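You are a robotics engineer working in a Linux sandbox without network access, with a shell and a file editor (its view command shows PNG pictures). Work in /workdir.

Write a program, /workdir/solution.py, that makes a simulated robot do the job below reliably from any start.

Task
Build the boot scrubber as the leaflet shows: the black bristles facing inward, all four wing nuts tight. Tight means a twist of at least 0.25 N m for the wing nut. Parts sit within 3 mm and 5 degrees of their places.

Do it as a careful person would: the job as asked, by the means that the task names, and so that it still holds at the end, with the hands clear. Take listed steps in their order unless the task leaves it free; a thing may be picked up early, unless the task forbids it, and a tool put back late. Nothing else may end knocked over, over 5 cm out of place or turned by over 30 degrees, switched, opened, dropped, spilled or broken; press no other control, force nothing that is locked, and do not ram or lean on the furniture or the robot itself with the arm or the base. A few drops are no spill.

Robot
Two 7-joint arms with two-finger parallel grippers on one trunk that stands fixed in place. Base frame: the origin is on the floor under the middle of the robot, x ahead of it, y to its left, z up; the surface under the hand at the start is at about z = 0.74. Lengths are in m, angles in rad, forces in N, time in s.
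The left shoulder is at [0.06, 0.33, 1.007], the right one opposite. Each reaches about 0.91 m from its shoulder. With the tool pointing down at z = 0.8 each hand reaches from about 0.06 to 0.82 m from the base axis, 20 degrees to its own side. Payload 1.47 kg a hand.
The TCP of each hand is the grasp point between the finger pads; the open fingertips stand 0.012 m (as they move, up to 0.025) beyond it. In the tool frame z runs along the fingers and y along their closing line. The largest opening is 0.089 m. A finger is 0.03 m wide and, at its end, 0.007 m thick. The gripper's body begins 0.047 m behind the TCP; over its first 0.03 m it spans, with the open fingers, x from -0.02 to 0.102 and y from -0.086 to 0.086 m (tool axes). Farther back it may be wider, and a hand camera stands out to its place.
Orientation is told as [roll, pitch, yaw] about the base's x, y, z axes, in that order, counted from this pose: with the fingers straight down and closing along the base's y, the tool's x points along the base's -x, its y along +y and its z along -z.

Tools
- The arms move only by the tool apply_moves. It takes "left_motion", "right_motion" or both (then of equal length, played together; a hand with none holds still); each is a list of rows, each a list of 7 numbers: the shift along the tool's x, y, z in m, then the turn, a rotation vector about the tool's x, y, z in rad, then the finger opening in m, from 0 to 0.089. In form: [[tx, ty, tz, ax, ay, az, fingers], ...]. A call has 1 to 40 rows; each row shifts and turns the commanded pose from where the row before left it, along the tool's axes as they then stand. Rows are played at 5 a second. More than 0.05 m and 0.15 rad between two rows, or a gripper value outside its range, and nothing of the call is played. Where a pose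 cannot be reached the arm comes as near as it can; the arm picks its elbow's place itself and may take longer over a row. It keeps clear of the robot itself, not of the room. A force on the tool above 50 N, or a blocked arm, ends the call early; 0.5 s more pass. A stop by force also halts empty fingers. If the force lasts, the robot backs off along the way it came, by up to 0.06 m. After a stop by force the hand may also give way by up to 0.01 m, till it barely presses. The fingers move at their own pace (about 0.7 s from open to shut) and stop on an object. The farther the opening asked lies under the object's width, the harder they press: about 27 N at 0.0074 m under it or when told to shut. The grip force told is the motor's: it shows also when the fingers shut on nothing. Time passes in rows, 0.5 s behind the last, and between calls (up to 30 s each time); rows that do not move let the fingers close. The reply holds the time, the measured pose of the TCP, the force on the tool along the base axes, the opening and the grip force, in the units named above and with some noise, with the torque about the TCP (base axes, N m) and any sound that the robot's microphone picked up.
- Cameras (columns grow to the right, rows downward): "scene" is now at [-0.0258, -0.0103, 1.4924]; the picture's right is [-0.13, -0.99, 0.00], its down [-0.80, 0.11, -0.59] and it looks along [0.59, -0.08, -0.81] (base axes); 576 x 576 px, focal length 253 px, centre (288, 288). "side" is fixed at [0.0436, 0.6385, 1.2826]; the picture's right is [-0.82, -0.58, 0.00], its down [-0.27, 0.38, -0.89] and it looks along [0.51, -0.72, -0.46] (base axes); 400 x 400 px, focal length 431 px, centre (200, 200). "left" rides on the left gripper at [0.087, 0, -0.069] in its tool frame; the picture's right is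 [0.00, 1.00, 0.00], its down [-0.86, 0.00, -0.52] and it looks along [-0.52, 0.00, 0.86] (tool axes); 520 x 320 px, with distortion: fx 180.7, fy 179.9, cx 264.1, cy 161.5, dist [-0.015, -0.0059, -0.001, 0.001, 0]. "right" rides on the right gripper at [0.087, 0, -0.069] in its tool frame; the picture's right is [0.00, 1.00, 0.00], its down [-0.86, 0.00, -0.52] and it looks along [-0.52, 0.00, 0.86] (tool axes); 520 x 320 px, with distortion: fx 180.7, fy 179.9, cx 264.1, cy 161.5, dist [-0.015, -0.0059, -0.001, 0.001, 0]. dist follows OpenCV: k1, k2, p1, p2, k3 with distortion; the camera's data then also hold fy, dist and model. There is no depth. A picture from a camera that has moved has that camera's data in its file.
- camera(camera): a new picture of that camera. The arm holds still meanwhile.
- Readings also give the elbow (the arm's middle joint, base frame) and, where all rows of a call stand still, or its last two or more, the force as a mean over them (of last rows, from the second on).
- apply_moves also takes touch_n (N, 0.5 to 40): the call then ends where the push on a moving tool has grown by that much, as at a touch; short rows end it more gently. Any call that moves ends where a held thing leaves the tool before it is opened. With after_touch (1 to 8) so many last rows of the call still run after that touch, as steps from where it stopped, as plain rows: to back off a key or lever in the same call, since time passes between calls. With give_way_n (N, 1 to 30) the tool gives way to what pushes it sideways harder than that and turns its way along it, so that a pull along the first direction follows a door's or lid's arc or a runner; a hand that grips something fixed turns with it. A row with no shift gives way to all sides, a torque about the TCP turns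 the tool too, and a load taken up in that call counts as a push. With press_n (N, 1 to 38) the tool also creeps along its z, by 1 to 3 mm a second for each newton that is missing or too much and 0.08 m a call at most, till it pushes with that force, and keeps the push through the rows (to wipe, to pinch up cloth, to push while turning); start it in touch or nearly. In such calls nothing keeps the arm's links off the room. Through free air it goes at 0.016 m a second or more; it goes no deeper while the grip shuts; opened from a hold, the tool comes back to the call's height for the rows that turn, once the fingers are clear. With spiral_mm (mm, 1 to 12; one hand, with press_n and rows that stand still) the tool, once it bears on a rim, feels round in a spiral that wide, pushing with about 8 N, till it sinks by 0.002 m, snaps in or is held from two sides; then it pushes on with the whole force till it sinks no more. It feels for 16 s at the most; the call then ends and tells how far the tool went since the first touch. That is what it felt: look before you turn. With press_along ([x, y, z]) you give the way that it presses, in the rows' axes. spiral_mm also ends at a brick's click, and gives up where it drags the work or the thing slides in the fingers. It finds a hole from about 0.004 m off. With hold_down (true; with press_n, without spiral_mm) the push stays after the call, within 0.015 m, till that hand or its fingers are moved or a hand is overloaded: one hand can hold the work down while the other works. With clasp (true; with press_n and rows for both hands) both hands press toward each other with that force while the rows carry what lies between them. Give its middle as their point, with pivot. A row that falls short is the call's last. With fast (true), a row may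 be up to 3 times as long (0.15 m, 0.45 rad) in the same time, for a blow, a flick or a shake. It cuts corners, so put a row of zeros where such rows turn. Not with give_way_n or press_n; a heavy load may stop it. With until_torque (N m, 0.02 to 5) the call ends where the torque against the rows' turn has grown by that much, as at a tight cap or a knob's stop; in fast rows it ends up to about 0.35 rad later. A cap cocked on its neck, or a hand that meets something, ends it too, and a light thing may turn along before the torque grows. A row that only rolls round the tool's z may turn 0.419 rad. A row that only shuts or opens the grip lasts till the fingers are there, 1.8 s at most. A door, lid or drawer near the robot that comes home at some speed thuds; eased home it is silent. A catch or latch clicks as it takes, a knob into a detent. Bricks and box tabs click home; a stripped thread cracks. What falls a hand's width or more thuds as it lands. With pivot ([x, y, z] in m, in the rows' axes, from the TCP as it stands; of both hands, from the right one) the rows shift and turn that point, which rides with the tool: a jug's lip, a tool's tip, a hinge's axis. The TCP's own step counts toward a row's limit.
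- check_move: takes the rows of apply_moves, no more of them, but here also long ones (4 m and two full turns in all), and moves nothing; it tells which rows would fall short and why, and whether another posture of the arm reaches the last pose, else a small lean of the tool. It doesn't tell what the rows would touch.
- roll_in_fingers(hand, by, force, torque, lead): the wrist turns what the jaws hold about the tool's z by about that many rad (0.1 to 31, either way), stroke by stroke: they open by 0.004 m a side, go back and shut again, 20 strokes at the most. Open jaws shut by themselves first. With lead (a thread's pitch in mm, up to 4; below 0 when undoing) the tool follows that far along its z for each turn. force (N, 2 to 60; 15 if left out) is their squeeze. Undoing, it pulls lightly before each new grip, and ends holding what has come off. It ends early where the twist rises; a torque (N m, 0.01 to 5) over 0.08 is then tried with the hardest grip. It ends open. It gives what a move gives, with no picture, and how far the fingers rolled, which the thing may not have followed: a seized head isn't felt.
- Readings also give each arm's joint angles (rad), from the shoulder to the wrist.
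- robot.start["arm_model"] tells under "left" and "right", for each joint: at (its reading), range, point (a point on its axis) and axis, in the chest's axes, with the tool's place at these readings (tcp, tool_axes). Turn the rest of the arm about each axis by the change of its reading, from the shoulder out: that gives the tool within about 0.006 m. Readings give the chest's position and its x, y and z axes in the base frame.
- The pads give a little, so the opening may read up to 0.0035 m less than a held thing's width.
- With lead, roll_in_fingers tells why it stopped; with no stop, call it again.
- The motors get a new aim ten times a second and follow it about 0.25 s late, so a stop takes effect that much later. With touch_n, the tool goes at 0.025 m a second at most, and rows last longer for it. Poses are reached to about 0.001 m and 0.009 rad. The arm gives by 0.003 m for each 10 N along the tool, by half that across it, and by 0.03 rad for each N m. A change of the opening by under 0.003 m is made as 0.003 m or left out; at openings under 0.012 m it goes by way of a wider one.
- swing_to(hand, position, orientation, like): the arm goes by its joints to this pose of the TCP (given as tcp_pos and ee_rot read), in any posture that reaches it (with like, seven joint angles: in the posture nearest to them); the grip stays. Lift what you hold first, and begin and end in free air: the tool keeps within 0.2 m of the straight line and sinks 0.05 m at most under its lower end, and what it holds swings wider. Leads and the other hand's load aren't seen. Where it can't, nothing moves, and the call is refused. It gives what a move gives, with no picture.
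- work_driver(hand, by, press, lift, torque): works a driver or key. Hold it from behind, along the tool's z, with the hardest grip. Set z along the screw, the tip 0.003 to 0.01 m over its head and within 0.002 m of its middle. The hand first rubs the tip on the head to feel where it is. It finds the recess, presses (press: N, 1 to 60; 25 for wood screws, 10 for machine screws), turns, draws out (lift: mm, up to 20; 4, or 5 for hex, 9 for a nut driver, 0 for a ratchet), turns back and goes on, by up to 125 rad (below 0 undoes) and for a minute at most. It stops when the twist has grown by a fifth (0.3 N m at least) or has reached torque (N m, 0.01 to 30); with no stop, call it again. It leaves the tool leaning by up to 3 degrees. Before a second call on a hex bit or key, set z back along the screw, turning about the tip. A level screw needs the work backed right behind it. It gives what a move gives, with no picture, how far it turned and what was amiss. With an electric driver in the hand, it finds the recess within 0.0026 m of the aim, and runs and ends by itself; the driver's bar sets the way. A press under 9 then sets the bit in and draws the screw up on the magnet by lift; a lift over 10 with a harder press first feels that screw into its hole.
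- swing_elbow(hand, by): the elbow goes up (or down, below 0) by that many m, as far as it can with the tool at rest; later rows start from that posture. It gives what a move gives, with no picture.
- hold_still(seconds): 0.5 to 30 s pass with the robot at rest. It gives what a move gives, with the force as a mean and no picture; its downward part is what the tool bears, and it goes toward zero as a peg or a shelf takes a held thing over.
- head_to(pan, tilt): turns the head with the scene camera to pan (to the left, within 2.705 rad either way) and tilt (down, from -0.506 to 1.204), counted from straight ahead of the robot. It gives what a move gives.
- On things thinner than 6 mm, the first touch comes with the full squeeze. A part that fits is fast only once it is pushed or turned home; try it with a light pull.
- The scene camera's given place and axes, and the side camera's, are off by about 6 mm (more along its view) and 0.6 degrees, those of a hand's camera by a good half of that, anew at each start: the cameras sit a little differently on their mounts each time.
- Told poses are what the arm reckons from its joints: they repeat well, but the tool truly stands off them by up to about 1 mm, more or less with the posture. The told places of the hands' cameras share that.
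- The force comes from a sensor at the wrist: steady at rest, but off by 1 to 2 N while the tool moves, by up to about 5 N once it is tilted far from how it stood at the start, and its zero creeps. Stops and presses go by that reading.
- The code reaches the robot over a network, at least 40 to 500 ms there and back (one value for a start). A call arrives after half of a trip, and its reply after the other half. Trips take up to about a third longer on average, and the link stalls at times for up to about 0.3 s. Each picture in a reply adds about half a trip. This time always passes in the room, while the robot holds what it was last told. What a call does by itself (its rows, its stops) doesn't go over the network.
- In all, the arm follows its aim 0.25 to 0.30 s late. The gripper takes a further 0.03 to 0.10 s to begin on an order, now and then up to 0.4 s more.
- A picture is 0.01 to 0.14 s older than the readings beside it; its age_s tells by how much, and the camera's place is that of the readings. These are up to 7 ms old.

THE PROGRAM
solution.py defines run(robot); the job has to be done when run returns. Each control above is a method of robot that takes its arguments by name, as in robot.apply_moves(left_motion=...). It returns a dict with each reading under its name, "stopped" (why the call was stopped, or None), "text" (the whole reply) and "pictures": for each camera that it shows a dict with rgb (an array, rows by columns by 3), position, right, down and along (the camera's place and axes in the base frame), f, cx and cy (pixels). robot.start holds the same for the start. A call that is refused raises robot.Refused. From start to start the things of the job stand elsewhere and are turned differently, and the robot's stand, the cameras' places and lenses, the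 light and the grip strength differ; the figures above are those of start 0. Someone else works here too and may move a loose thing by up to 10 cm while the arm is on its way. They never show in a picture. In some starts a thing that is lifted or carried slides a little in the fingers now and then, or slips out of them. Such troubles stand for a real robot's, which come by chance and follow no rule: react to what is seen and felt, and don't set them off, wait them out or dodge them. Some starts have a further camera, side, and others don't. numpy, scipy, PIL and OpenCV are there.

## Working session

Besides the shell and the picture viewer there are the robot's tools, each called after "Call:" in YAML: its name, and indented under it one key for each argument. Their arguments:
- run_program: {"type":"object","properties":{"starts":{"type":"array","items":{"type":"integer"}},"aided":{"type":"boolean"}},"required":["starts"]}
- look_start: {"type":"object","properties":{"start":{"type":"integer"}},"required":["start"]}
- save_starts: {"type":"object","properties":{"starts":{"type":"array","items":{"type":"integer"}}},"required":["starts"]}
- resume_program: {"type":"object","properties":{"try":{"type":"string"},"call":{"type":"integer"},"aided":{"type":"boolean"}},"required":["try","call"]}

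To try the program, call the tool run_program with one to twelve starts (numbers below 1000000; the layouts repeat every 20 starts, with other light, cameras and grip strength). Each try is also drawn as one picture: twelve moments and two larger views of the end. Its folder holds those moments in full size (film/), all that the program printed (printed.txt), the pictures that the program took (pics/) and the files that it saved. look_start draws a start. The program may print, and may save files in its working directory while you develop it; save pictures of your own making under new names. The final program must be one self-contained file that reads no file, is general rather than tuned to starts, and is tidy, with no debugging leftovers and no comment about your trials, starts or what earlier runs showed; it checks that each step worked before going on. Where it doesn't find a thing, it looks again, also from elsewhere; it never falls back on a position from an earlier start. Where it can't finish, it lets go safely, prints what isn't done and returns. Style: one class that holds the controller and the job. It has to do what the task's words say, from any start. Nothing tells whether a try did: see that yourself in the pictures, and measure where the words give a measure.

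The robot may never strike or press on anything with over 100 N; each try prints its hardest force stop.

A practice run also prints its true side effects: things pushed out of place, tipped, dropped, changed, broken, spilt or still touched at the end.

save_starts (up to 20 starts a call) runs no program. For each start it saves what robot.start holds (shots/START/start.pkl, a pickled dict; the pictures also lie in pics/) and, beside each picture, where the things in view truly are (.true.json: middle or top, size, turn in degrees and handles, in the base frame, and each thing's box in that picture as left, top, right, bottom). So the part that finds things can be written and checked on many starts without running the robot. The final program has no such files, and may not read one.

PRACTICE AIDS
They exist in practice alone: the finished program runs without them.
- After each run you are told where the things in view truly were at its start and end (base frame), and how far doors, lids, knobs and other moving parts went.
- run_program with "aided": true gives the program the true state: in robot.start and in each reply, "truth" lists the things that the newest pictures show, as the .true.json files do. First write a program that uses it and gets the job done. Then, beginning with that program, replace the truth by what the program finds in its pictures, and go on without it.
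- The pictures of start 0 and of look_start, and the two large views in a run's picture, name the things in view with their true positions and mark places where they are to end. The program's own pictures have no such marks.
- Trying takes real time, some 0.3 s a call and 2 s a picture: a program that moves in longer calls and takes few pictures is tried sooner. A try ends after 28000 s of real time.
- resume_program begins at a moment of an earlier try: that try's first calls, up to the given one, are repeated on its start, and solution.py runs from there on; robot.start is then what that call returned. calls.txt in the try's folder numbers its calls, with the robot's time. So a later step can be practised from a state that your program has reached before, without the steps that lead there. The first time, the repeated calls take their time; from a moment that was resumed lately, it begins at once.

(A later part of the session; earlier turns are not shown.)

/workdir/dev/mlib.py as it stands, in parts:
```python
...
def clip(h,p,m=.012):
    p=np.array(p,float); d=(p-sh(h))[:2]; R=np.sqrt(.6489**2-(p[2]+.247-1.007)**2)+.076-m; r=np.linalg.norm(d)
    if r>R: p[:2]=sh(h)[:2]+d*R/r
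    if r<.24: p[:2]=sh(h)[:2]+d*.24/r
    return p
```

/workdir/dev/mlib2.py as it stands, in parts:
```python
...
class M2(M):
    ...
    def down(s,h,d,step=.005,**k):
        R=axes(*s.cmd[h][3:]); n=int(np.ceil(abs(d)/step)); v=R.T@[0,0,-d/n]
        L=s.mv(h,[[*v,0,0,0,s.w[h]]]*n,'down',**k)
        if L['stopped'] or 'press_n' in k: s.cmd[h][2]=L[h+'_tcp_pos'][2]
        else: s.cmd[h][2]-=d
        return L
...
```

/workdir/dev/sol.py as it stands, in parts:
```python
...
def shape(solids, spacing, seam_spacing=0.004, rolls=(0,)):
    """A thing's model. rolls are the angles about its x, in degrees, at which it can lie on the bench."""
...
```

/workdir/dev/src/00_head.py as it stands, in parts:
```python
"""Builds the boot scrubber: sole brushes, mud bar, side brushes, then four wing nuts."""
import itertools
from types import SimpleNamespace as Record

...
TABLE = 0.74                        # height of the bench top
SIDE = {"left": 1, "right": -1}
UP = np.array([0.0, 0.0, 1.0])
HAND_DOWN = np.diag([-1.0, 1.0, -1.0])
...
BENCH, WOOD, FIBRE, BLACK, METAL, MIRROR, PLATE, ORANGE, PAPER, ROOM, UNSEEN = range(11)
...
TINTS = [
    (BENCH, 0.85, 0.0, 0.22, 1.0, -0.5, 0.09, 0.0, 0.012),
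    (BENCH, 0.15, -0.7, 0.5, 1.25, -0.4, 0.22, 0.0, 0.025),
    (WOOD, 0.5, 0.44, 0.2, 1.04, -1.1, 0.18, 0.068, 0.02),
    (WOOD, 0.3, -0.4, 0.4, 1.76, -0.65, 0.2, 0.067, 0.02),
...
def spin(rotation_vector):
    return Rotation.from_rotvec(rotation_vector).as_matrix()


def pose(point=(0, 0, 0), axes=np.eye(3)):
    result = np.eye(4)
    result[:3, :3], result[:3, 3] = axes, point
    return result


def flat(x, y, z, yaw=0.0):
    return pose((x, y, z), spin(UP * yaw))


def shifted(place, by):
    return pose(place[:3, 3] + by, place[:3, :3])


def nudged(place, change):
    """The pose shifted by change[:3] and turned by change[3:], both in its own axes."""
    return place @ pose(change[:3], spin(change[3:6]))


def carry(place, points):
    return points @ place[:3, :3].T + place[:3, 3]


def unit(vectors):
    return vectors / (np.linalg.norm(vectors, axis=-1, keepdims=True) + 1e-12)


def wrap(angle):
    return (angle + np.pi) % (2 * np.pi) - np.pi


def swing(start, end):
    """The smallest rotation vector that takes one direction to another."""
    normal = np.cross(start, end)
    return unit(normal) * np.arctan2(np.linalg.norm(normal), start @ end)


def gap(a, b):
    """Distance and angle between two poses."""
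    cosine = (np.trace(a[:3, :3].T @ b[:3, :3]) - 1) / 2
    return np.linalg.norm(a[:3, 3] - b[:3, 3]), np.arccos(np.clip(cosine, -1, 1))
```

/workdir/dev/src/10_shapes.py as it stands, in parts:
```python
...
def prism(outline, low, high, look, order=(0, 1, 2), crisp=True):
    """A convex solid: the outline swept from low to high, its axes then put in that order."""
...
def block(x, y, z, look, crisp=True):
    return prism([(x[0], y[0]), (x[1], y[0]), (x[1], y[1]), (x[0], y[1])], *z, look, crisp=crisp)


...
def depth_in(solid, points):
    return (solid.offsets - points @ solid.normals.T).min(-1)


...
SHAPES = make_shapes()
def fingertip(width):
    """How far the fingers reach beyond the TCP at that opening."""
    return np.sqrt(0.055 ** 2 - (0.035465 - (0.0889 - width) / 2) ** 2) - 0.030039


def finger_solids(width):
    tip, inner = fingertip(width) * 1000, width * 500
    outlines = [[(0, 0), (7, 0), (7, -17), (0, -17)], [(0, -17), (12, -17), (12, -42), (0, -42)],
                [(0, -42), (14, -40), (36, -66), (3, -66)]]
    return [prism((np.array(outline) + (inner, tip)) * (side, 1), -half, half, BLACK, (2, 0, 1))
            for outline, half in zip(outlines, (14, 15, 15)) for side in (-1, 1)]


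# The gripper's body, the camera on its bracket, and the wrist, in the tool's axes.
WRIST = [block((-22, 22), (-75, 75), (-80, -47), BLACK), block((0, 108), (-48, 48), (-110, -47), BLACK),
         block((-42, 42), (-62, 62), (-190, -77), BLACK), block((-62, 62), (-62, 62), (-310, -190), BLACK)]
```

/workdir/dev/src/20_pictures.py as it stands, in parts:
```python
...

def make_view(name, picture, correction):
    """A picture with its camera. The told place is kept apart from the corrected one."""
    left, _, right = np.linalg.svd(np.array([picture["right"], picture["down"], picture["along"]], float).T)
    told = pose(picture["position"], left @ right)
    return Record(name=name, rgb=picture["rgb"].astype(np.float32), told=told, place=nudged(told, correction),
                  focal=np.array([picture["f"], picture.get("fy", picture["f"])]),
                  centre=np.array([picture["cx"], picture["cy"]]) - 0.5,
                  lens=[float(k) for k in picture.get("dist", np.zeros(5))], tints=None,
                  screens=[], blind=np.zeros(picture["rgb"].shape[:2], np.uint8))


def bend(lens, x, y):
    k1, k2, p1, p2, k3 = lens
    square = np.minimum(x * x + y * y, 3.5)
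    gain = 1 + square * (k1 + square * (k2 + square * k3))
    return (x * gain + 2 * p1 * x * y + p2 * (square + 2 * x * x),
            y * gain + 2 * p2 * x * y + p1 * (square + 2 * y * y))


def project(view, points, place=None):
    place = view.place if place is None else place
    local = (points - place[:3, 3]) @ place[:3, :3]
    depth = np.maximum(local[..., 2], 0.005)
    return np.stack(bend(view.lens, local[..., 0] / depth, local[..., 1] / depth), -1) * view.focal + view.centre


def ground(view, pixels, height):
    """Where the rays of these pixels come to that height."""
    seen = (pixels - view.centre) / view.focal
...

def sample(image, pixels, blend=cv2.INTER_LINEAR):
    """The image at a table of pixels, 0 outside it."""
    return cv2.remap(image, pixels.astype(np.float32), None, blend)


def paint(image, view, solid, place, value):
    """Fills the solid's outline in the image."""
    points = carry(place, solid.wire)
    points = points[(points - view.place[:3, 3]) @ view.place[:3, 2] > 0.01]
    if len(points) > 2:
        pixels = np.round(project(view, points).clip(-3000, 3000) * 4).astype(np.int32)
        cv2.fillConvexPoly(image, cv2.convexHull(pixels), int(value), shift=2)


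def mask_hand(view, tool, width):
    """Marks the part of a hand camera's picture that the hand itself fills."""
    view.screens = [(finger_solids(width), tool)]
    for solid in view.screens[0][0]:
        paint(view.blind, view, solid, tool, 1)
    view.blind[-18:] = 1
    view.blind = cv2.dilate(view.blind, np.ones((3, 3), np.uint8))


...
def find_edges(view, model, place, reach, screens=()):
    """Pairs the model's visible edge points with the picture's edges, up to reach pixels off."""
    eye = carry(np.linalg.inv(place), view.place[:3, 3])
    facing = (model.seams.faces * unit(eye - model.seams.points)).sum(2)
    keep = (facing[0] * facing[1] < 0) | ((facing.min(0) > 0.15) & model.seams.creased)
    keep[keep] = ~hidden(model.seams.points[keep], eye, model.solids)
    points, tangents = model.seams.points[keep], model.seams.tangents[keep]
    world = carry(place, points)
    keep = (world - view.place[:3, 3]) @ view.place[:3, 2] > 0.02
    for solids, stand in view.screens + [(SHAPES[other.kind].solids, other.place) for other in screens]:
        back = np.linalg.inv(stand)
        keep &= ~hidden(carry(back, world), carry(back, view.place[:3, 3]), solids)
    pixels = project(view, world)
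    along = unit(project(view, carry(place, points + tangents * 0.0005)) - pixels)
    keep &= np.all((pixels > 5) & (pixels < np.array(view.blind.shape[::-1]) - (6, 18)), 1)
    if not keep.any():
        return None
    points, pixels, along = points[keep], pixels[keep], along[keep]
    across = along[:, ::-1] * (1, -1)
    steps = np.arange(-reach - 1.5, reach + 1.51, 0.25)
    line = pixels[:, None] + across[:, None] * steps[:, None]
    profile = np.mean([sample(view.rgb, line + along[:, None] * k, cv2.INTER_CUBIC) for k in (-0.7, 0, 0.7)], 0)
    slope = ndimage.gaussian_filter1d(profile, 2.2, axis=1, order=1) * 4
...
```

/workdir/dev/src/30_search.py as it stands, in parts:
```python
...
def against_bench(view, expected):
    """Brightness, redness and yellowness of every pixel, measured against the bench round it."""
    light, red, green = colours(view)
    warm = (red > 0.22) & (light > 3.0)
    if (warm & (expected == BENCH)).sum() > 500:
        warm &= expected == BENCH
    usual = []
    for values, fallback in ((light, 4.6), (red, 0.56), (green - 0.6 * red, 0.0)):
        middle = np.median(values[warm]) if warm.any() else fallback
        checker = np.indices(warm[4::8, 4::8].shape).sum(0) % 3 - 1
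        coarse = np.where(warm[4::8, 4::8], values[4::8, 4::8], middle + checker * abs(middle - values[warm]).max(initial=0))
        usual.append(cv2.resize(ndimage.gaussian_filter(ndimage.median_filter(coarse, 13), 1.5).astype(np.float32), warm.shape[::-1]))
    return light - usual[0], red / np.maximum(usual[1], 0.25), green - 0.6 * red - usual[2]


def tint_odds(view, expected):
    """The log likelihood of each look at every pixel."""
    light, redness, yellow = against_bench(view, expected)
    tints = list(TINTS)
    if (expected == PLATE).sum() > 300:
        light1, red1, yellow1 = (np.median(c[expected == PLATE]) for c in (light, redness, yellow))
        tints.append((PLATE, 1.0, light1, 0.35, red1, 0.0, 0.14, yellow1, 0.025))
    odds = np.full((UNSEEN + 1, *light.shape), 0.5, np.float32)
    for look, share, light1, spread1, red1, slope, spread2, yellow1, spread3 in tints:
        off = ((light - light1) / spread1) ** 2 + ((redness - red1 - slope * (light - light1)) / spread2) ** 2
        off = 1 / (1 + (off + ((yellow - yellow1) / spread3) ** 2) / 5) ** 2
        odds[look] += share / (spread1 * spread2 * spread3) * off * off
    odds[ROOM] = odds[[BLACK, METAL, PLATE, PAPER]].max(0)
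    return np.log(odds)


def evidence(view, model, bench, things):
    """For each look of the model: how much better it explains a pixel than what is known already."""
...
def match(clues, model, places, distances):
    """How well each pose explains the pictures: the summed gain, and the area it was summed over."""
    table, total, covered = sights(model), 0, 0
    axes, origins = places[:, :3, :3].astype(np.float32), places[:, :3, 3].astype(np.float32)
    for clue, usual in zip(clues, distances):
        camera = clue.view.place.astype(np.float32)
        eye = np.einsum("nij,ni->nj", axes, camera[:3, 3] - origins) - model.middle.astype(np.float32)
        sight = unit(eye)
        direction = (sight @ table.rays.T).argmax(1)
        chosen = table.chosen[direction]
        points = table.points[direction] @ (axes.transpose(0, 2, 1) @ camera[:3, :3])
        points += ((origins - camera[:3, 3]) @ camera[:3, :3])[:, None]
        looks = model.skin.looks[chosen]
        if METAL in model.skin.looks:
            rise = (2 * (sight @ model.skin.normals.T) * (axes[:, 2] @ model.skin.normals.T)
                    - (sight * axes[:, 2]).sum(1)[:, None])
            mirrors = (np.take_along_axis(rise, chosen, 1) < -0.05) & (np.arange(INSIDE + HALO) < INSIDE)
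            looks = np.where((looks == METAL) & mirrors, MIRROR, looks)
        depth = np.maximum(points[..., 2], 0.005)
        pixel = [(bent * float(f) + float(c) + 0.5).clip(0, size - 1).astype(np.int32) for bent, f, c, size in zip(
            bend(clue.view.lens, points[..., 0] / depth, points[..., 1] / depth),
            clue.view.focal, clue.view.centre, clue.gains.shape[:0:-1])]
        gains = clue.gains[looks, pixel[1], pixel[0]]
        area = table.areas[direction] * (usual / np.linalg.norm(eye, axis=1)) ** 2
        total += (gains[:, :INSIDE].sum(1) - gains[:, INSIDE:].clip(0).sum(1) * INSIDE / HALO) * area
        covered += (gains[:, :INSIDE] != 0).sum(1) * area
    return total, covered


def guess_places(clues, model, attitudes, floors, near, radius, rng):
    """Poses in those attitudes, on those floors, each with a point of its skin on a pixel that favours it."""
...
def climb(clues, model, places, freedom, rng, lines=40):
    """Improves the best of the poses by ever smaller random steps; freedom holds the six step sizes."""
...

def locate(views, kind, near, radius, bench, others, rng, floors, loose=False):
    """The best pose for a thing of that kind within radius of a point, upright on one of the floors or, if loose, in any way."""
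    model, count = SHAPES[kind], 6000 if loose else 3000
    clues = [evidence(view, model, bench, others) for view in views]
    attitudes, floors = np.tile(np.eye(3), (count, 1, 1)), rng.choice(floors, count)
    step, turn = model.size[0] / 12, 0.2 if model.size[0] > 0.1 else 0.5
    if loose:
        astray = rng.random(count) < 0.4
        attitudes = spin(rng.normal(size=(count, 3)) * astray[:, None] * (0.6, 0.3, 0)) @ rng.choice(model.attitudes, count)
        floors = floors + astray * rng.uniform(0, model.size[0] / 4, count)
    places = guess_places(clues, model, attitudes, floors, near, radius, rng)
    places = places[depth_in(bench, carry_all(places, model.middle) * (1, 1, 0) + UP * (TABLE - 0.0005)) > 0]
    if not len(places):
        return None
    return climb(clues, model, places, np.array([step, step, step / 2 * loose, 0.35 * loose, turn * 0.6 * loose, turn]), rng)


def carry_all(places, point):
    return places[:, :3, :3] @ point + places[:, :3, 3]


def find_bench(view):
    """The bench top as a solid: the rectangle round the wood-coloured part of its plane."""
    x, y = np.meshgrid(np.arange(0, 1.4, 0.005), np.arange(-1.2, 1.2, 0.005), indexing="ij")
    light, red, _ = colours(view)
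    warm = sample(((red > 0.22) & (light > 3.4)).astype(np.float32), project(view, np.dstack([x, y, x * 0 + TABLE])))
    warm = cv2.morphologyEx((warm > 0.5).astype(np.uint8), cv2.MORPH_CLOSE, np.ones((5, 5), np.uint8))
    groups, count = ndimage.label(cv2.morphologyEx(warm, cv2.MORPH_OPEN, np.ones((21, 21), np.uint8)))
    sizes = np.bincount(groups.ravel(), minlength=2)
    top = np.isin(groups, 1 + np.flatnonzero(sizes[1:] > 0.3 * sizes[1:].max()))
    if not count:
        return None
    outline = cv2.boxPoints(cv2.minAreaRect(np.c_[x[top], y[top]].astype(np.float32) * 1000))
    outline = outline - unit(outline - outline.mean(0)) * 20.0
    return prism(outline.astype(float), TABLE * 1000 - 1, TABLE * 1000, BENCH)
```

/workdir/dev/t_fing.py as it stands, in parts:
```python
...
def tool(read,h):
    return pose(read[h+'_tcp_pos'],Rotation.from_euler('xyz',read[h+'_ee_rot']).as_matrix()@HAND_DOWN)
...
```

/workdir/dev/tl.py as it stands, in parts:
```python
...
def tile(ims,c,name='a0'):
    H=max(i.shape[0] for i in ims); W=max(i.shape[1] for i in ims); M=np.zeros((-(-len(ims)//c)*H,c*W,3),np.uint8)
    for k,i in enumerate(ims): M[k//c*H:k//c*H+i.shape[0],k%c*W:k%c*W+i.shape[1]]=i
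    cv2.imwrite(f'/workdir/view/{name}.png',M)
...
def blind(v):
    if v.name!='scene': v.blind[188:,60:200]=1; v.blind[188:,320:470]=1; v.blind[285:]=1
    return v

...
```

View /workdir/view/a0.png

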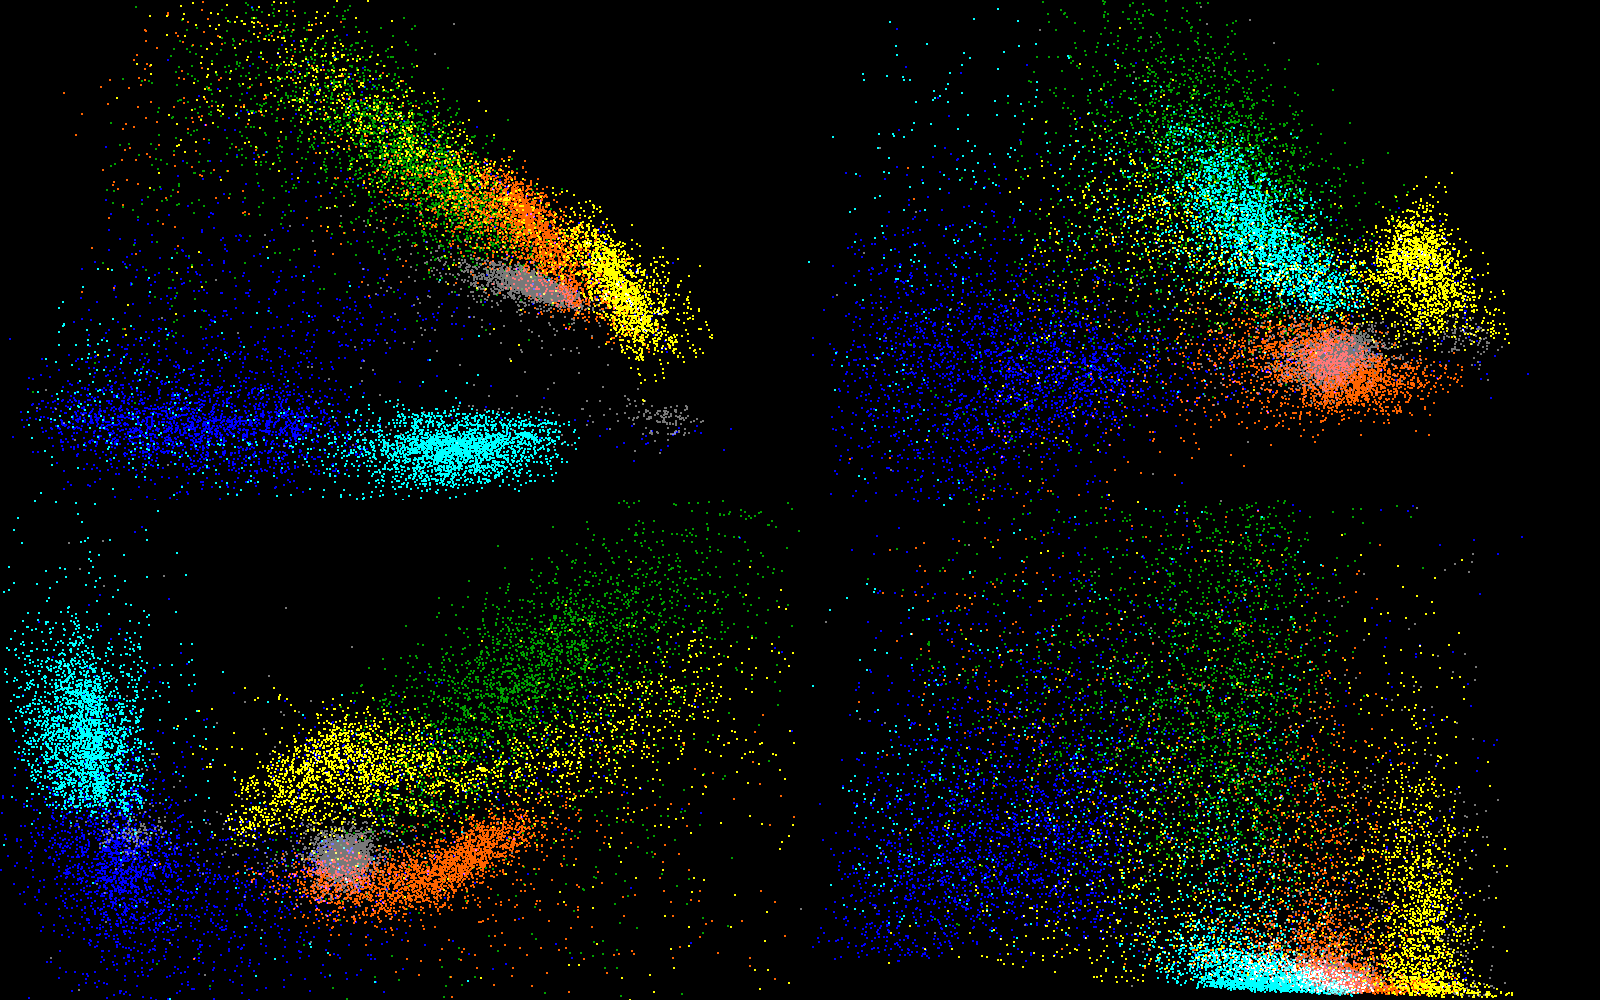

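View /workdir/view/a1.png

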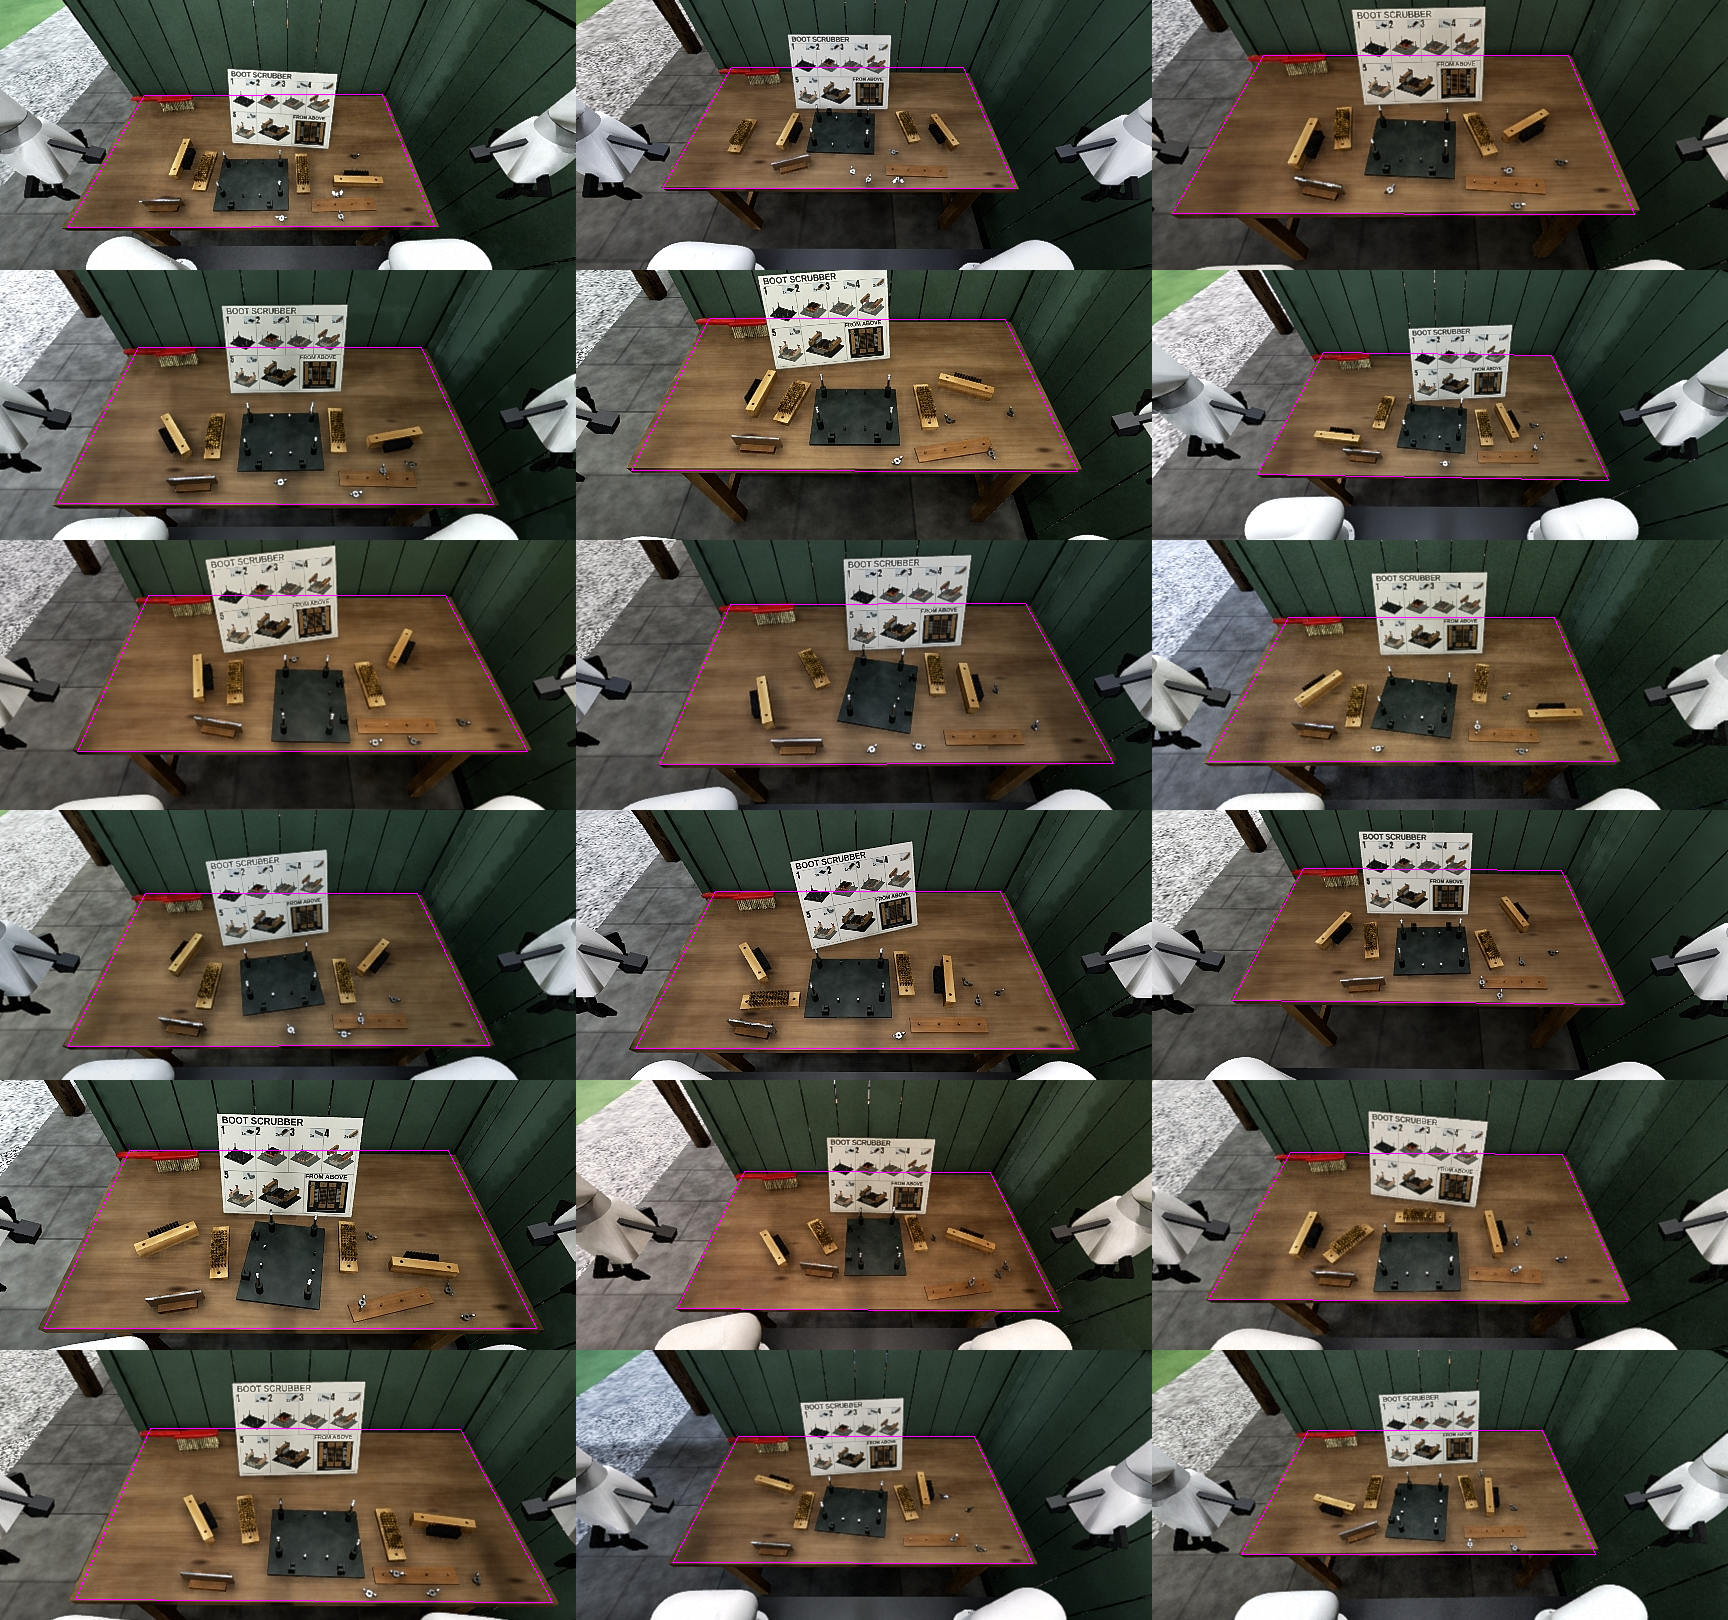

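```bash
cd /workdir/dev; python - <<'E'
s=open('src/20_pictures.py').read()
old=s[s.index('def make_view'):s.index('def sample')]
new='''def make_view(name, picture, correction):
    """A picture, freed of lens distortion, with its camera. The told place is kept apart from the corrected one."""
    left, _, right = np.linalg.svd(np.array([picture["right"], picture["down"], picture["along"]], float).T)
    told = pose(picture["position"], left @ right)
    focal = np.array([picture["f"], picture.get("fy", picture["f"])])
    centre = np.array([picture["cx"], picture["cy"]]) - 0.5
    rgb = picture["rgb"].astype(np.float32)
    matrix = np.array([[focal[0], 0, centre[0]], [0, focal[1], centre[1]], [0, 0, 1]])
    maps = cv2.initUndistortRectifyMap(matrix, np.array(picture.get("dist", np.zeros(5)), float), None, matrix,
                                       rgb.shape[1::-1], cv2.CV_32FC1)
    rgb = cv2.remap(rgb, *maps, cv2.INTER_CUBIC, borderMode=cv2.BORDER_REPLICATE).clip(0, 255)
    return Record(name=name, rgb=rgb, told=told, place=nudged(told, correction), focal=focal, centre=centre,
                  tints=None, screens=[], blind=np.zeros(rgb.shape[:2], np.uint8))


def project(view, points, place=None):
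    place = view.place if place is None else place
    local = (points - place[:3, 3]) @ place[:3, :3]
    return local[..., :2] / np.maximum(local[..., 2:], 0.005) * view.focal + view.centre


def ground(view, pixels, height):
    """Where the rays of these pixels come to that height."""
    rays = ((pixels - view.centre) / view.focal) @ view.place[:3, :2].T + view.place[:3, 2]
    return view.place[:3, 3] + rays * ((height - view.place[2, 3]) / np.minimum(rays[..., 2], -0.02))[..., None]


'''
s=s.replace(old,new).replace("project(view, points).clip(-3000, 3000) * 4","project(view, points) * 4").replace("view.place[:3, 2] > 0.01]","view.place[:3, 2] > 0.02]")
s=s.replace("view.blind[-18:] = 1","view.blind[-14:] = 1").replace("- (6, 18)), 1)","- (6, 14)), 1)")
open('src/20_pictures.py','w').write(s)
s=open('src/30_search.py').read()
old=s[s.index("        pixel = [(bent"):s.index("        gains = clue.gains[looks")]
s=s.replace(old,'''        pixel = [(points[..., k] / depth * float(clue.view.focal[k]) + float(clue.view.centre[k] + 0.5))
                 .clip(0, clue.gains.shape[2 - k] - 1).astype(np.int32) for k in (0, 1)]
''')
s=s.replace('''    odds[ROOM] = odds''','''    grain = cv2.GaussianBlur(abs(light - cv2.GaussianBlur(light, (0, 0), 1.5)), (0, 0), 2.5)
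    odds[FIBRE] *= np.clip(grain / 0.05, 0.3, 2) ** 2
    odds[ROOM] = odds''')
open('src/30_search.py','w').write(s)
s=open('src/00_head.py').read()
s=s.replace("(BENCH, 0.85, 0.0, 0.22, 1.0, -0.5, 0.09, 0.0, 0.012)","(BENCH, 0.8, 0.0, 0.16, 1.0, -0.35, 0.07, 0.0, 0.011)").replace("(BENCH, 0.15, -0.7, 0.5, 1.25, -0.4, 0.22, 0.0, 0.025)","(BENCH, 0.2, -0.6, 0.45, 1.2, -0.35, 0.18, 0.0, 0.022)").replace("(WOOD, 0.5, 0.44, 0.2, 1.04, -1.1, 0.18, 0.068, 0.02)","(WOOD, 0.5, 0.48, 0.17, 0.97, -1.2, 0.19, 0.058, 0.021)")
open('src/00_head.py','w').write(s)
E
python t_loc.py "wing nut" 1 | awk '$(NF-1)<0.7'; for k in "mud bar" "side brush" "sole brush" ; do echo $k; python t_loc.py "$k" 0 | awk '$(NF-1)<0.77'; done; python t_scene.py | cut -c1-150
```

```text
1 10 [0.9 0.8 0.7] tilt 99/90 yaw 1.1 m 1366 q 2.8 -> [ 0.1  1.1 -0.9] tilt 99/90 yaw 0.3 s 0.65 0.3s
2 10 [1.5 0.3 4.6] tilt 111/90 yaw -4.1 m 1252 q 2.2 -> [0.5 0.7 1.8] tilt 112/90 yaw 0.3 s 0.51 0.2s
11 15 [ 0.9 -0.7  0.4] tilt 24/0 yaw 0.3 m -97 q -0.2 -> [ 0.7 -1.4 -0.5] tilt 9/0 yaw -0.4 s 0.41 0.3s
18 t4 [1.1 0.6 2.7] tilt 139/124 yaw 0.8 m 1418 q 2.3 -> [0.3 0.6 0.3] tilt 129/124 yaw -0.4 s 0.67 0.2s
19 t4 [-0.2 -0.1  0.9] tilt 136/124 yaw 1.1 m 1035 q 1.8 -> [-0.1  0.6 -1.5] tilt 125/124 yaw -0.2 s 0.68 0.2s
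77 37 [-3.5 12.6  3.3] tilt 90/0 yaw 59.3 m 897 q 1.7 -> [-3.9 13.1  4.3] tilt 80/0 yaw 57.9 s 0.31 0.2s
mud bar
3 t4 [-2.5  0.7  0.5] tilt 0/0 yaw -0.1 m 4128 q 2.2 -> [-0.6  0.5  0.5] tilt 0/0 yaw 0.2 s 0.60 0.2s
4 t6 [-73.8 -17.2   0.5] tilt 0/0 yaw 4.3 m 6088 q 2.4 -> [-73.7 -14.9   0.5] tilt 0/0 yaw 4.0 s 0.46 0.2s
15 34 [-54.8  16.    0.5] tilt 0/0 yaw 3.3 m 4398 q 2.0 -> [-55.   14.3   0.5] tilt 0/0 yaw 4.1 s 0.33 0.1s
side brush
29 33 [168.8  40.2   0. ] tilt 0/0 yaw -1.2 m 2149 q 2.4 -> [165.4  41.    0. ] tilt 0/0 yaw -1.3 s 0.29 0.1s
sole brush
4 15 [-2.5  5.2  0. ] tilt 0/0 yaw -2.0 m 19767 q 1.8 -> [0.7 3.2 0. ] tilt 0/0 yaw -1.2 s 0.68 0.1s
9 t6 [-0.4 -3.1  0. ] tilt 0/0 yaw -1.0 m 15382 q 1.5 -> [ 1.2 -3.   0. ] tilt 0/0 yaw -1.0 s 0.67 0.1s
19 23 [-3.2 -2.1  0. ] tilt 0/0 yaw 0.1 m 20999 q 2.0 -> [ 0.  -0.6  0. ] tilt 0/0 yaw 0.6 s 0.67 0.1s
27 32 [-2.7 -3.5  0. ] tilt 0/0 yaw -1.9 m 23740 q 2.4 -> [-0.3 -2.9  0. ] tilt 0/0 yaw -1.8 s 0.65 0.1s
35 37 [-1.5 -3.9  0. ] tilt 0/0 yaw 0.7 m 20516 q 2.0 -> [ 0.1 -0.6  0. ] tilt 0/0 yaw 0.0 s 0.71 0.1s
10  fram 10/1 166717 2.8| sole 6/-0 22452 2.2| sole 218/87 21434 1.8| side 4/0 15573 2.0| side 3/2 7453 1.1| peg  8/2 29711 2.7| rest 7/-2 7346 1.6| m
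11  fram 9/1 117052 2.4| sole 17/0 24243 2.9| sole 6/1 22063 2.4| side 19/-0 17699 2.1| side 13/-1 17512 1.8| rest 11/1 7710 1.5| mud  558/-8 6377 1.3
15  fram 19/-3 146512 2.7| sole 15/-0 24538 2.4| sole 22/0 23012 2.8| side 21/3 18476 2.0| side 25/2 18524 1.9| peg  10/1 30076 2.8| rest 16/1 4003 0.
t4  fram 21/1 159261 2.8| sole 15/1 24451 2.6| sole 16/1 22664 2.6| side 18/1 19419 2.2| side 12/-2 19026 2.5| peg  15/0 31027 2.9| rest 12/-1 6506 1.
t6  fram 2/1 146657 2.8| sole 3/-2 21520 2.2| sole 4/0 20525 2.5| side 2/-1 22674 2.5| side 4/-2 21535 2.1| peg  7/1 30605 2.8| rest 5/-1 4993 1.0| mu
t9  fram 29/1 163585 2.9| sole 26/-2 23578 2.5| sole 28/-0 19912 2.5| side 27/-0 19380 2.2| side 29/-0 19330 2.1| peg  26/1 31721 2.9| rest 20/7 6616 
20  fram 17/-1 153207 2.9| sole 18/-0 25023 2.7| sole 15/-4 23553 2.4| side 15/1 20545 2.5| side 19/-1 15158 2.3| peg  23/1 31451 2.9| rest 17/3 4415 
21  fram 14/-3 146538 2.7| sole 18/-1 21006 2.7| sole 18/-0 20640 2.9| side 14/-1 20332 2.5| side 18/0 21517 2.3| peg  14/0 31928 3.0| rest 9/-1 7038 
22  fram 11/1 154908 2.7| sole 8/2 25054 2.6| sole 6/1 21460 2.6| side 5/2 18561 2.0| side 9/-1 18143 1.8| peg  9/4 28247 2.6| rest 6/1 7150 1.4| mud 
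23  fram 4/-2 162202 2.8| sole 4/-0 27591 2.6| sole 1/0 27141 2.6| side 2/1 20378 2.1| side 6/0 18415 2.3| peg  6/1 29842 2.7| rest 1/6 3013 0.6| mud 
25  fram 4/2 170620 2.9| sole 2/-1 18408 1.9| sole 1/-1 17985 1.6| side 3/-1 21042 2.5| side 3/-0 21655 2.8| peg  3/0 32789 2.9| rest 1/1 3922 0.8| mu
27  fram 12/-2 147183 2.9| sole 14/-2 20083 2.4| sole 2/-2 18249 1.8| side 6/-2 19659 2.1| side 19/0 18697 1.9| peg  1/-0 27254 2.6| rest 11/1 4544 0.
28  fram 9/3 167050 2.9| sole 184/-65 19709 2.2| sole 216/86 16837 1.8| side 6/-0 8940 1.7| side 7/-0 7373 1.1| peg  7/-1 30017 2.6| rest 7/-1 3796 0.
32  fram 6/-5 138315 2.4| sole 3/1 21969 2.4| sole 4/0 18590 2.1| side 5/-0 17490 2.0| side 4/1 16944 2.3| peg  5/0 26994 2.4| mud  2/3 5857 1.4| wing
33  fram 13/3 171173 2.9| sole 11/-2 30612 2.7| sole 10/1 28706 2.5| side 16/-1 21131 2.0| side 10/1 18456 1.9| peg  18/1 27561 2.6| rest 7/0 5577 1.1
34  fram 23/-1 178344 2.8| sole 18/-1 23135 2.6| sole 16/0 23296 2.8| side 15/-1 18072 2.5| side 20/-0 19097 2.0| peg  17/0 25671 2.4| rest 14/2 4691 
36  fram 12/1 159557 2.8| sole 13/0 23849 2.4| sole 8/-1 23338 2.5| side 9/-1 17593 2.1| side 13/0 18503 2.0| peg  8/2 27083 2.6| rest 17/4 4782 1.0| 
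37  fram 9/0 150053 2.8| sole 10/1 21024 2.4| sole 1/2 19277 2.2| side 5/0 18259 2.1| side 5/0 18379 2.1| peg  4/3 29283 2.7| rest 8/1 4482 0.9| mud  
```

```bash
cd /workdir/dev; df -h /workdir | tail -1; du -sh /workdir/runs; python - <<'E'
s=open('src/10_shapes.py').read()
old=s[s.index('def finger_solids'):]
new='''def finger_solids(width):
    tip, inner = fingertip(width) * 1000, width * 500
    outlines = [[(0, 0), (7, 0), (7, -17), (0, -17)], [(0, -17), (11, -17), (11, -42), (0, -42)],
                [(0, -42), (14, -40), (42, -74), (42, -95), (3, -95)]]
    return [prism((np.array(outline) + (inner, tip)) * (side, 1), -half, half, BLACK, (2, 0, 1))
            for outline, half in zip(outlines, (14, 15, 16)) for side in (-1, 1)]


@functools.lru_cache(None)
def hand_solids(millimetres):
    """The fingers at that opening, then the palm, the camera, the gripper's body and the wrist, in the tool's axes."""
    return finger_solids(millimetres / 1000) + [
        block((-22, 22), (-54, 54), (-80, -46), BLACK), block((60, 110), (-27, 27), (-115, -53), BLACK),
        block((-44, 70), (-56, 56), (-190, -80), BLACK), block((-64, 64), (-64, 64), (-310, -190), BLACK)]


'''
s=s.replace(old,new)
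open('src/10_shapes.py','w').write(s)
s=open('src/00_head.py').read()
s=s.replace("import itertools\n","import functools\nimport itertools\n")
s=s.replace('''def wrap(angle):''','''def inverse(place):
    return pose(-place[:3, 3] @ place[:3, :3], place[:3, :3].T)


def tilt(place):
    return np.arccos(np.clip(place[2, 2], -1, 1))


def wrap(angle):''')
open('src/00_head.py','w').write(s)
s=open('src/20_pictures.py').read()
s=s.replace("np.linalg.inv(","inverse(").replace("[(finger_solids(width), tool)]","[(hand_solids(round(width * 1000))[:6], tool)]")
open('src/20_pictures.py','w').write(s)
s=open('src/30_search.py').read()
old=s[s.index('def locate'):s.index('def find_bench')]
new='''def locate(views, kind, near, radius, bench, others, rng, floors, loose=False):
    """The best pose for a thing of that kind round a point: upright on one of the floors or, if loose, in any way."""
    model, count = SHAPES[kind], 8000 if loose else 3000
    clues = [evidence(view, model, bench, others) for view in views]
    attitudes, floors = np.tile(np.eye(3), (count, 1, 1)), rng.choice(floors, count)
    step, turn = model.size[0] / 12, 0.2 if model.size[0] > 0.1 else 0.5
    freedom = np.array([step, step, step / 2, 0.35, 0.6 * turn, turn]) * (1, 1, loose, loose, loose, 1)
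    if loose:
        astray = rng.normal(size=(count, 3)) * (rng.random((count, 1)) < 0.4) * (0.6, 0.3, 0)
        attitudes = spin(astray) @ rng.choice(model.attitudes, count)
    places = guess_places(clues, model, attitudes, floors, near, radius, rng)
    places = places[inside_bench(bench, places[:, :3, :3] @ model.middle + places[:, :3, 3]) > 0]
    return climb(clues, model, places, freedom, rng) if len(places) else None


def inside_bench(bench, points):
    """How far within the bench's outline the points lie."""
    return (bench.offsets[2:] - points @ bench.normals[2:].T).min(-1)


'''
s=s.replace(old,new)
s=s.replace('''        checker = np.indices(warm[4::8, 4::8].shape).sum(0) % 3 - 1
        coarse = np.where(warm[4::8, 4::8], values[4::8, 4::8], middle + checker * abs(middle - values[warm]).max(initial=0))
        usual.append(cv2.resize(ndimage.gaussian_filter(ndimage.median_filter(coarse, 13), 1.5).astype(np.float32), warm.shape[::-1]))
''','''        coarse = np.where(warm[4::8, 4::8], values[4::8, 4::8], middle + abstain)
        coarse = ndimage.gaussian_filter(ndimage.median_filter(coarse, 13), 1.5)
        usual.append(cv2.resize(coarse.astype(np.float32), warm.shape[::-1]))
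''').replace("    usual = []\n","    usual, abstain = [], np.indices(warm[4::8, 4::8].shape).sum(0) % 3 * 9 - 9     # evens out in a median\n")
open('src/30_search.py','w').write(s)
E
cat > src/40_plan.py <<'E'
# ---------------------------------------------------------------- planning

BOTH_WAYS = (0, np.pi)
# Per kind, in the order of the leaflet. seats: the poses in the frame's axes by which each place can be taken.
# entry: how far above its seat a part first meets the frame. anchor: the point to hold it by. offsets: other places
# along it. tips: how far the fingertips stay above its foot. spare, slack: the extra opening to take it and to let
# it go. landings: the tilts in degrees from which it falls upright, or at least one step nearer to that.
PARTS = {
    "sole brush": Record(
        seats=[[flat(0, y, 0.012, yaw) for yaw in BOTH_WAYS] for y in (-0.031, 0.031)], entry=0.020,
        anchor=(0, 0, 0.014), offsets=(0, 0.02, -0.02, 0.04, -0.04), tips=(0.003, 0.008), spare=0.024, slack=0.006,
        axes=(1, 2), landings=(0, 25, 45, 90, 125)),
    "mud bar": Record(
        seats=[[flat(-0.110, 0, 0.012, yaw + np.pi / 2) for yaw in BOTH_WAYS]], entry=0.027,
        anchor=(0, 0, 0.0225), offsets=(0, 0.018, -0.018, 0.036, -0.036), tips=(0.017, 0.026), spare=0.026,
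        slack=0.008, axes=(1, 2), landings=()),
    "side brush": Record(
        seats=[[flat(0, -0.105, 0.052)], [flat(0, 0.105, 0.052, np.pi)]], entry=0.056,
        anchor=(0, 0.01, 0.02), offsets=(0, 0.02, -0.02, 0.068, -0.068), tips=(0.006, 0.016, 0.028), spare=0.026,
        slack=0.014, axes=(1, 2), landings=(0, 15, 30)),
    "wing nut": Record(
        seats=[[flat(x, y, 0.092, yaw) for yaw in np.arange(12) * np.pi / 6]
               for x in (-0.065, 0.065) for y in (-0.105, 0.105)], entry=0.016,
        anchor=(0, 0, 0.015), offsets=(0,), tips=(0.004, 0.007, 0.010), spare=0.014, slack=0.013,
        axes=(0, 1), landings=(0, 15, 30, 90)),
}


def middle_of(thing):
    return carry(thing.place, SHAPES[thing.kind].middle)


def right_way_up(kind, place):
    """The mud bar and the side brush are the same upside down."""
    if kind in ("mud bar", "side brush") and place[2, 2] < 0:
        return place @ pose((0, 0, SHAPES[kind].size[2]), np.diag([-1.0, 1.0, -1.0]))
    return place


def arm_terms(hand, tool):
    """The wrist's place as seen from the shoulder, the tool's lean and yaw, and the twist of the last joint."""
    wrist = carry(tool, (0, 0, -0.247) * UP) - (0.06, 0.33 * SIDE[hand], 1.007)
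    heading, lean = np.arctan2(wrist[1], wrist[0]), swing(-UP, tool[:3, 2])
    ahead = spin(-lean) @ -tool[:3, 0]
    twist = (SIDE[hand] * (np.arctan2(ahead[1], ahead[0]) - heading) + 0.15) % (2 * np.pi) - 0.15
    return Record(radius=np.hypot(*wrist[:2]), limit=np.sqrt(max(0.637 ** 2 - wrist[2] ** 2, 0)) + 0.076,
                  outward=unit(wrist * (1, 1, 0)), lean=lean, twist=twist, yaw=heading + SIDE[hand] * twist)


def upright_tool(hand, point, twist):
    """The tool pointing down at a point, with that twist of the last joint."""
    yaw = np.arctan2(point[1] - 0.33 * SIDE[hand], point[0] - 0.06) + SIDE[hand] * twist
    return pose(point, spin(UP * yaw) @ HAND_DOWN)


def strain(hand, tool):
    """How awkward a pose is for the arm; infinite where it is out of reach or would straighten the wrist."""
    arm = arm_terms(hand, tool)
    if not (0.24 < arm.radius < arm.limit and 0.1 < arm.twist < 5.9 and arm.outward[0] > 0.2
            and tool[:3, 2] @ arm.outward < 0.3 + 2 * max(arm.radius - 0.5, 0)):
        return np.inf
    return (40 * max(arm.radius - arm.limit + 0.025, 0) + 3 * max(abs(arm.twist - 3) - 2.5, 0)
            + 2 * np.linalg.norm(arm.lean) + 3 * max(-SIDE[hand] * tool[1, 3], 0))


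def within_reach(hand, tool):
    arm = arm_terms(hand, tool)
    return shifted(tool, arm.outward * (np.clip(arm.radius, 0.25, arm.limit + 0.003) - arm.radius))


def route(hand, start, goal, step=0.045, turn=0.14):
    """Poses from start to goal that set off and arrive gently and keep the last joint within its range."""
    one, two = arm_terms(hand, start), arm_terms(hand, goal)
    angle = abs(two.yaw - one.yaw) + np.linalg.norm(two.lean - one.lean)
    count = int(np.pi / 2 * max(gap(start, goal)[0] / step, angle / turn)) + 1
    return [pose(start[:3, 3] * (1 - s) + goal[:3, 3] * s,
                 spin(one.lean * (1 - s) + two.lean * s) @ spin(UP * (one.yaw * (1 - s) + two.yaw * s)) @ HAND_DOWN)
            for s in (1 - np.cos(np.pi * np.arange(1, count + 1) / count)) / 2]


def rows_through(start, poses, width):
    steps = [inverse(a) @ b for a, b in zip([start, *poses], poses)]
    return [[*map(float, step[:3, 3]), *map(float, Rotation.from_matrix(step[:3, :3]).as_rotvec()),
             float(np.clip(width, 0, 0.089))] for step in steps]


def cloud_of(things):
    return np.vstack([carry(thing.place, SHAPES[thing.kind].cloud) for thing in things]).astype(np.float32)


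def room_for(solids, place, cloud, floor=True):
    """How far the solids, put at that place, keep from the cloud's points and the bench; 0.03 at most."""
    local = carry(inverse(place).astype(np.float32), cloud)
    room = 0.03
    for solid in solids:
        low, high = solid.corners.min(0) - room, solid.corners.max(0) + room
        near = local[(local[:, 2] > low[2]) & (local[:, 2] < high[2])]
        near = near[np.all((near > low) & (near < high), 1)]
        room = min(room, -depth_in(solid, near).max(initial=-1))
        if floor:
            room = min(room, carry(place, solid.corners)[:, 2].min() - TABLE)
    return room


def crowding(tool, width, cloud):
    """The cost of having the hand at a pose: none with room to spare, infinite where it would run into something."""
    solids = hand_solids(round(width * 1000))
    fingers, body = room_for(solids[:4], tool, cloud, False), room_for(solids[4:], tool, cloud)
    if fingers < -0.002 or body < 0.001:
        return np.inf
    return 400 * max(0.005 - fingers, 0) + 150 * max(0.015 - body, 0)


def grasps(thing):
    """The ways to take a thing: the tool's pose, the thing's pose in the shut hand, its width there, and a cost."""
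    part, place = PARTS[thing.kind], thing.place
    cloud = carry(place, SHAPES[thing.kind].cloud)
    for axis, flip, lean, offset in itertools.product(part.axes, (1, -1), (0, 0.2, -0.2, 0.4, -0.4), part.offsets):
        closing = place[:3, axis] * flip
        if abs(closing[2]) > 0.72:
            continue
        approach = spin(closing * lean) @ unit(closing * closing[2] - UP)
        base = pose(carry(place, np.add(part.anchor, (offset, 0, 0))),
                    np.c_[np.cross(closing, approach), closing, approach])
        local = carry(inverse(base), cloud)
        window = local[abs(local[:, 0]) < 0.015]
        foot = carry(base, window)[:, 2].min()
        for rank, tips in enumerate(part.tips):
            tips = np.clip(base[2, 3] - foot - 0.005, 0.001, tips) if tilt(place) > 0.5 and not rank else tips
            depth = (base[2, 3] - foot - tips - 0.012 * abs(base[2, 0])) / -approach[2]
            pinched = window[window[:, 2] < depth - 0.002, 1]
            width = np.ptp(pinched) if len(pinched) > 3 else 0
            if not 0.003 < width < 0.075 or axis == 0 and depth < 0.003:
                continue
            shut = nudged(base, np.array([0, (pinched.min() + pinched.max()) / 2, depth - fingertip(width), 0, 0, 0]))
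            tip = pose((0, 0, fingertip(width)))
            for askew, spare in itertools.product((0, 0.18, -0.18), (part.spare, part.spare / 2)):
                yield Record(tool=shut @ tip @ pose(axes=spin((askew, 0, 0))) @ pose((0, 0, -0.006 * bool(askew)))
                             @ inverse(tip), hold=inverse(shut) @ place, width=width, axis=axis, low=tips < 0.002,
                             opening=min(width + spare, 0.089), offset=offset,
                             cost=25 * abs(offset) + 0.7 * rank + abs(lean) + 8 * abs(askew) + 0.6 * (spare < part.spare))


E
sed -i 's/carry(tool, (0, 0, -0.247) \* UP)/carry(tool, -0.247 * UP)/' src/40_plan.py; python -c "import tl"
```

```text
/dev/vda        252G  2.4G   79G   3% /
839M	/workdir/runs
```

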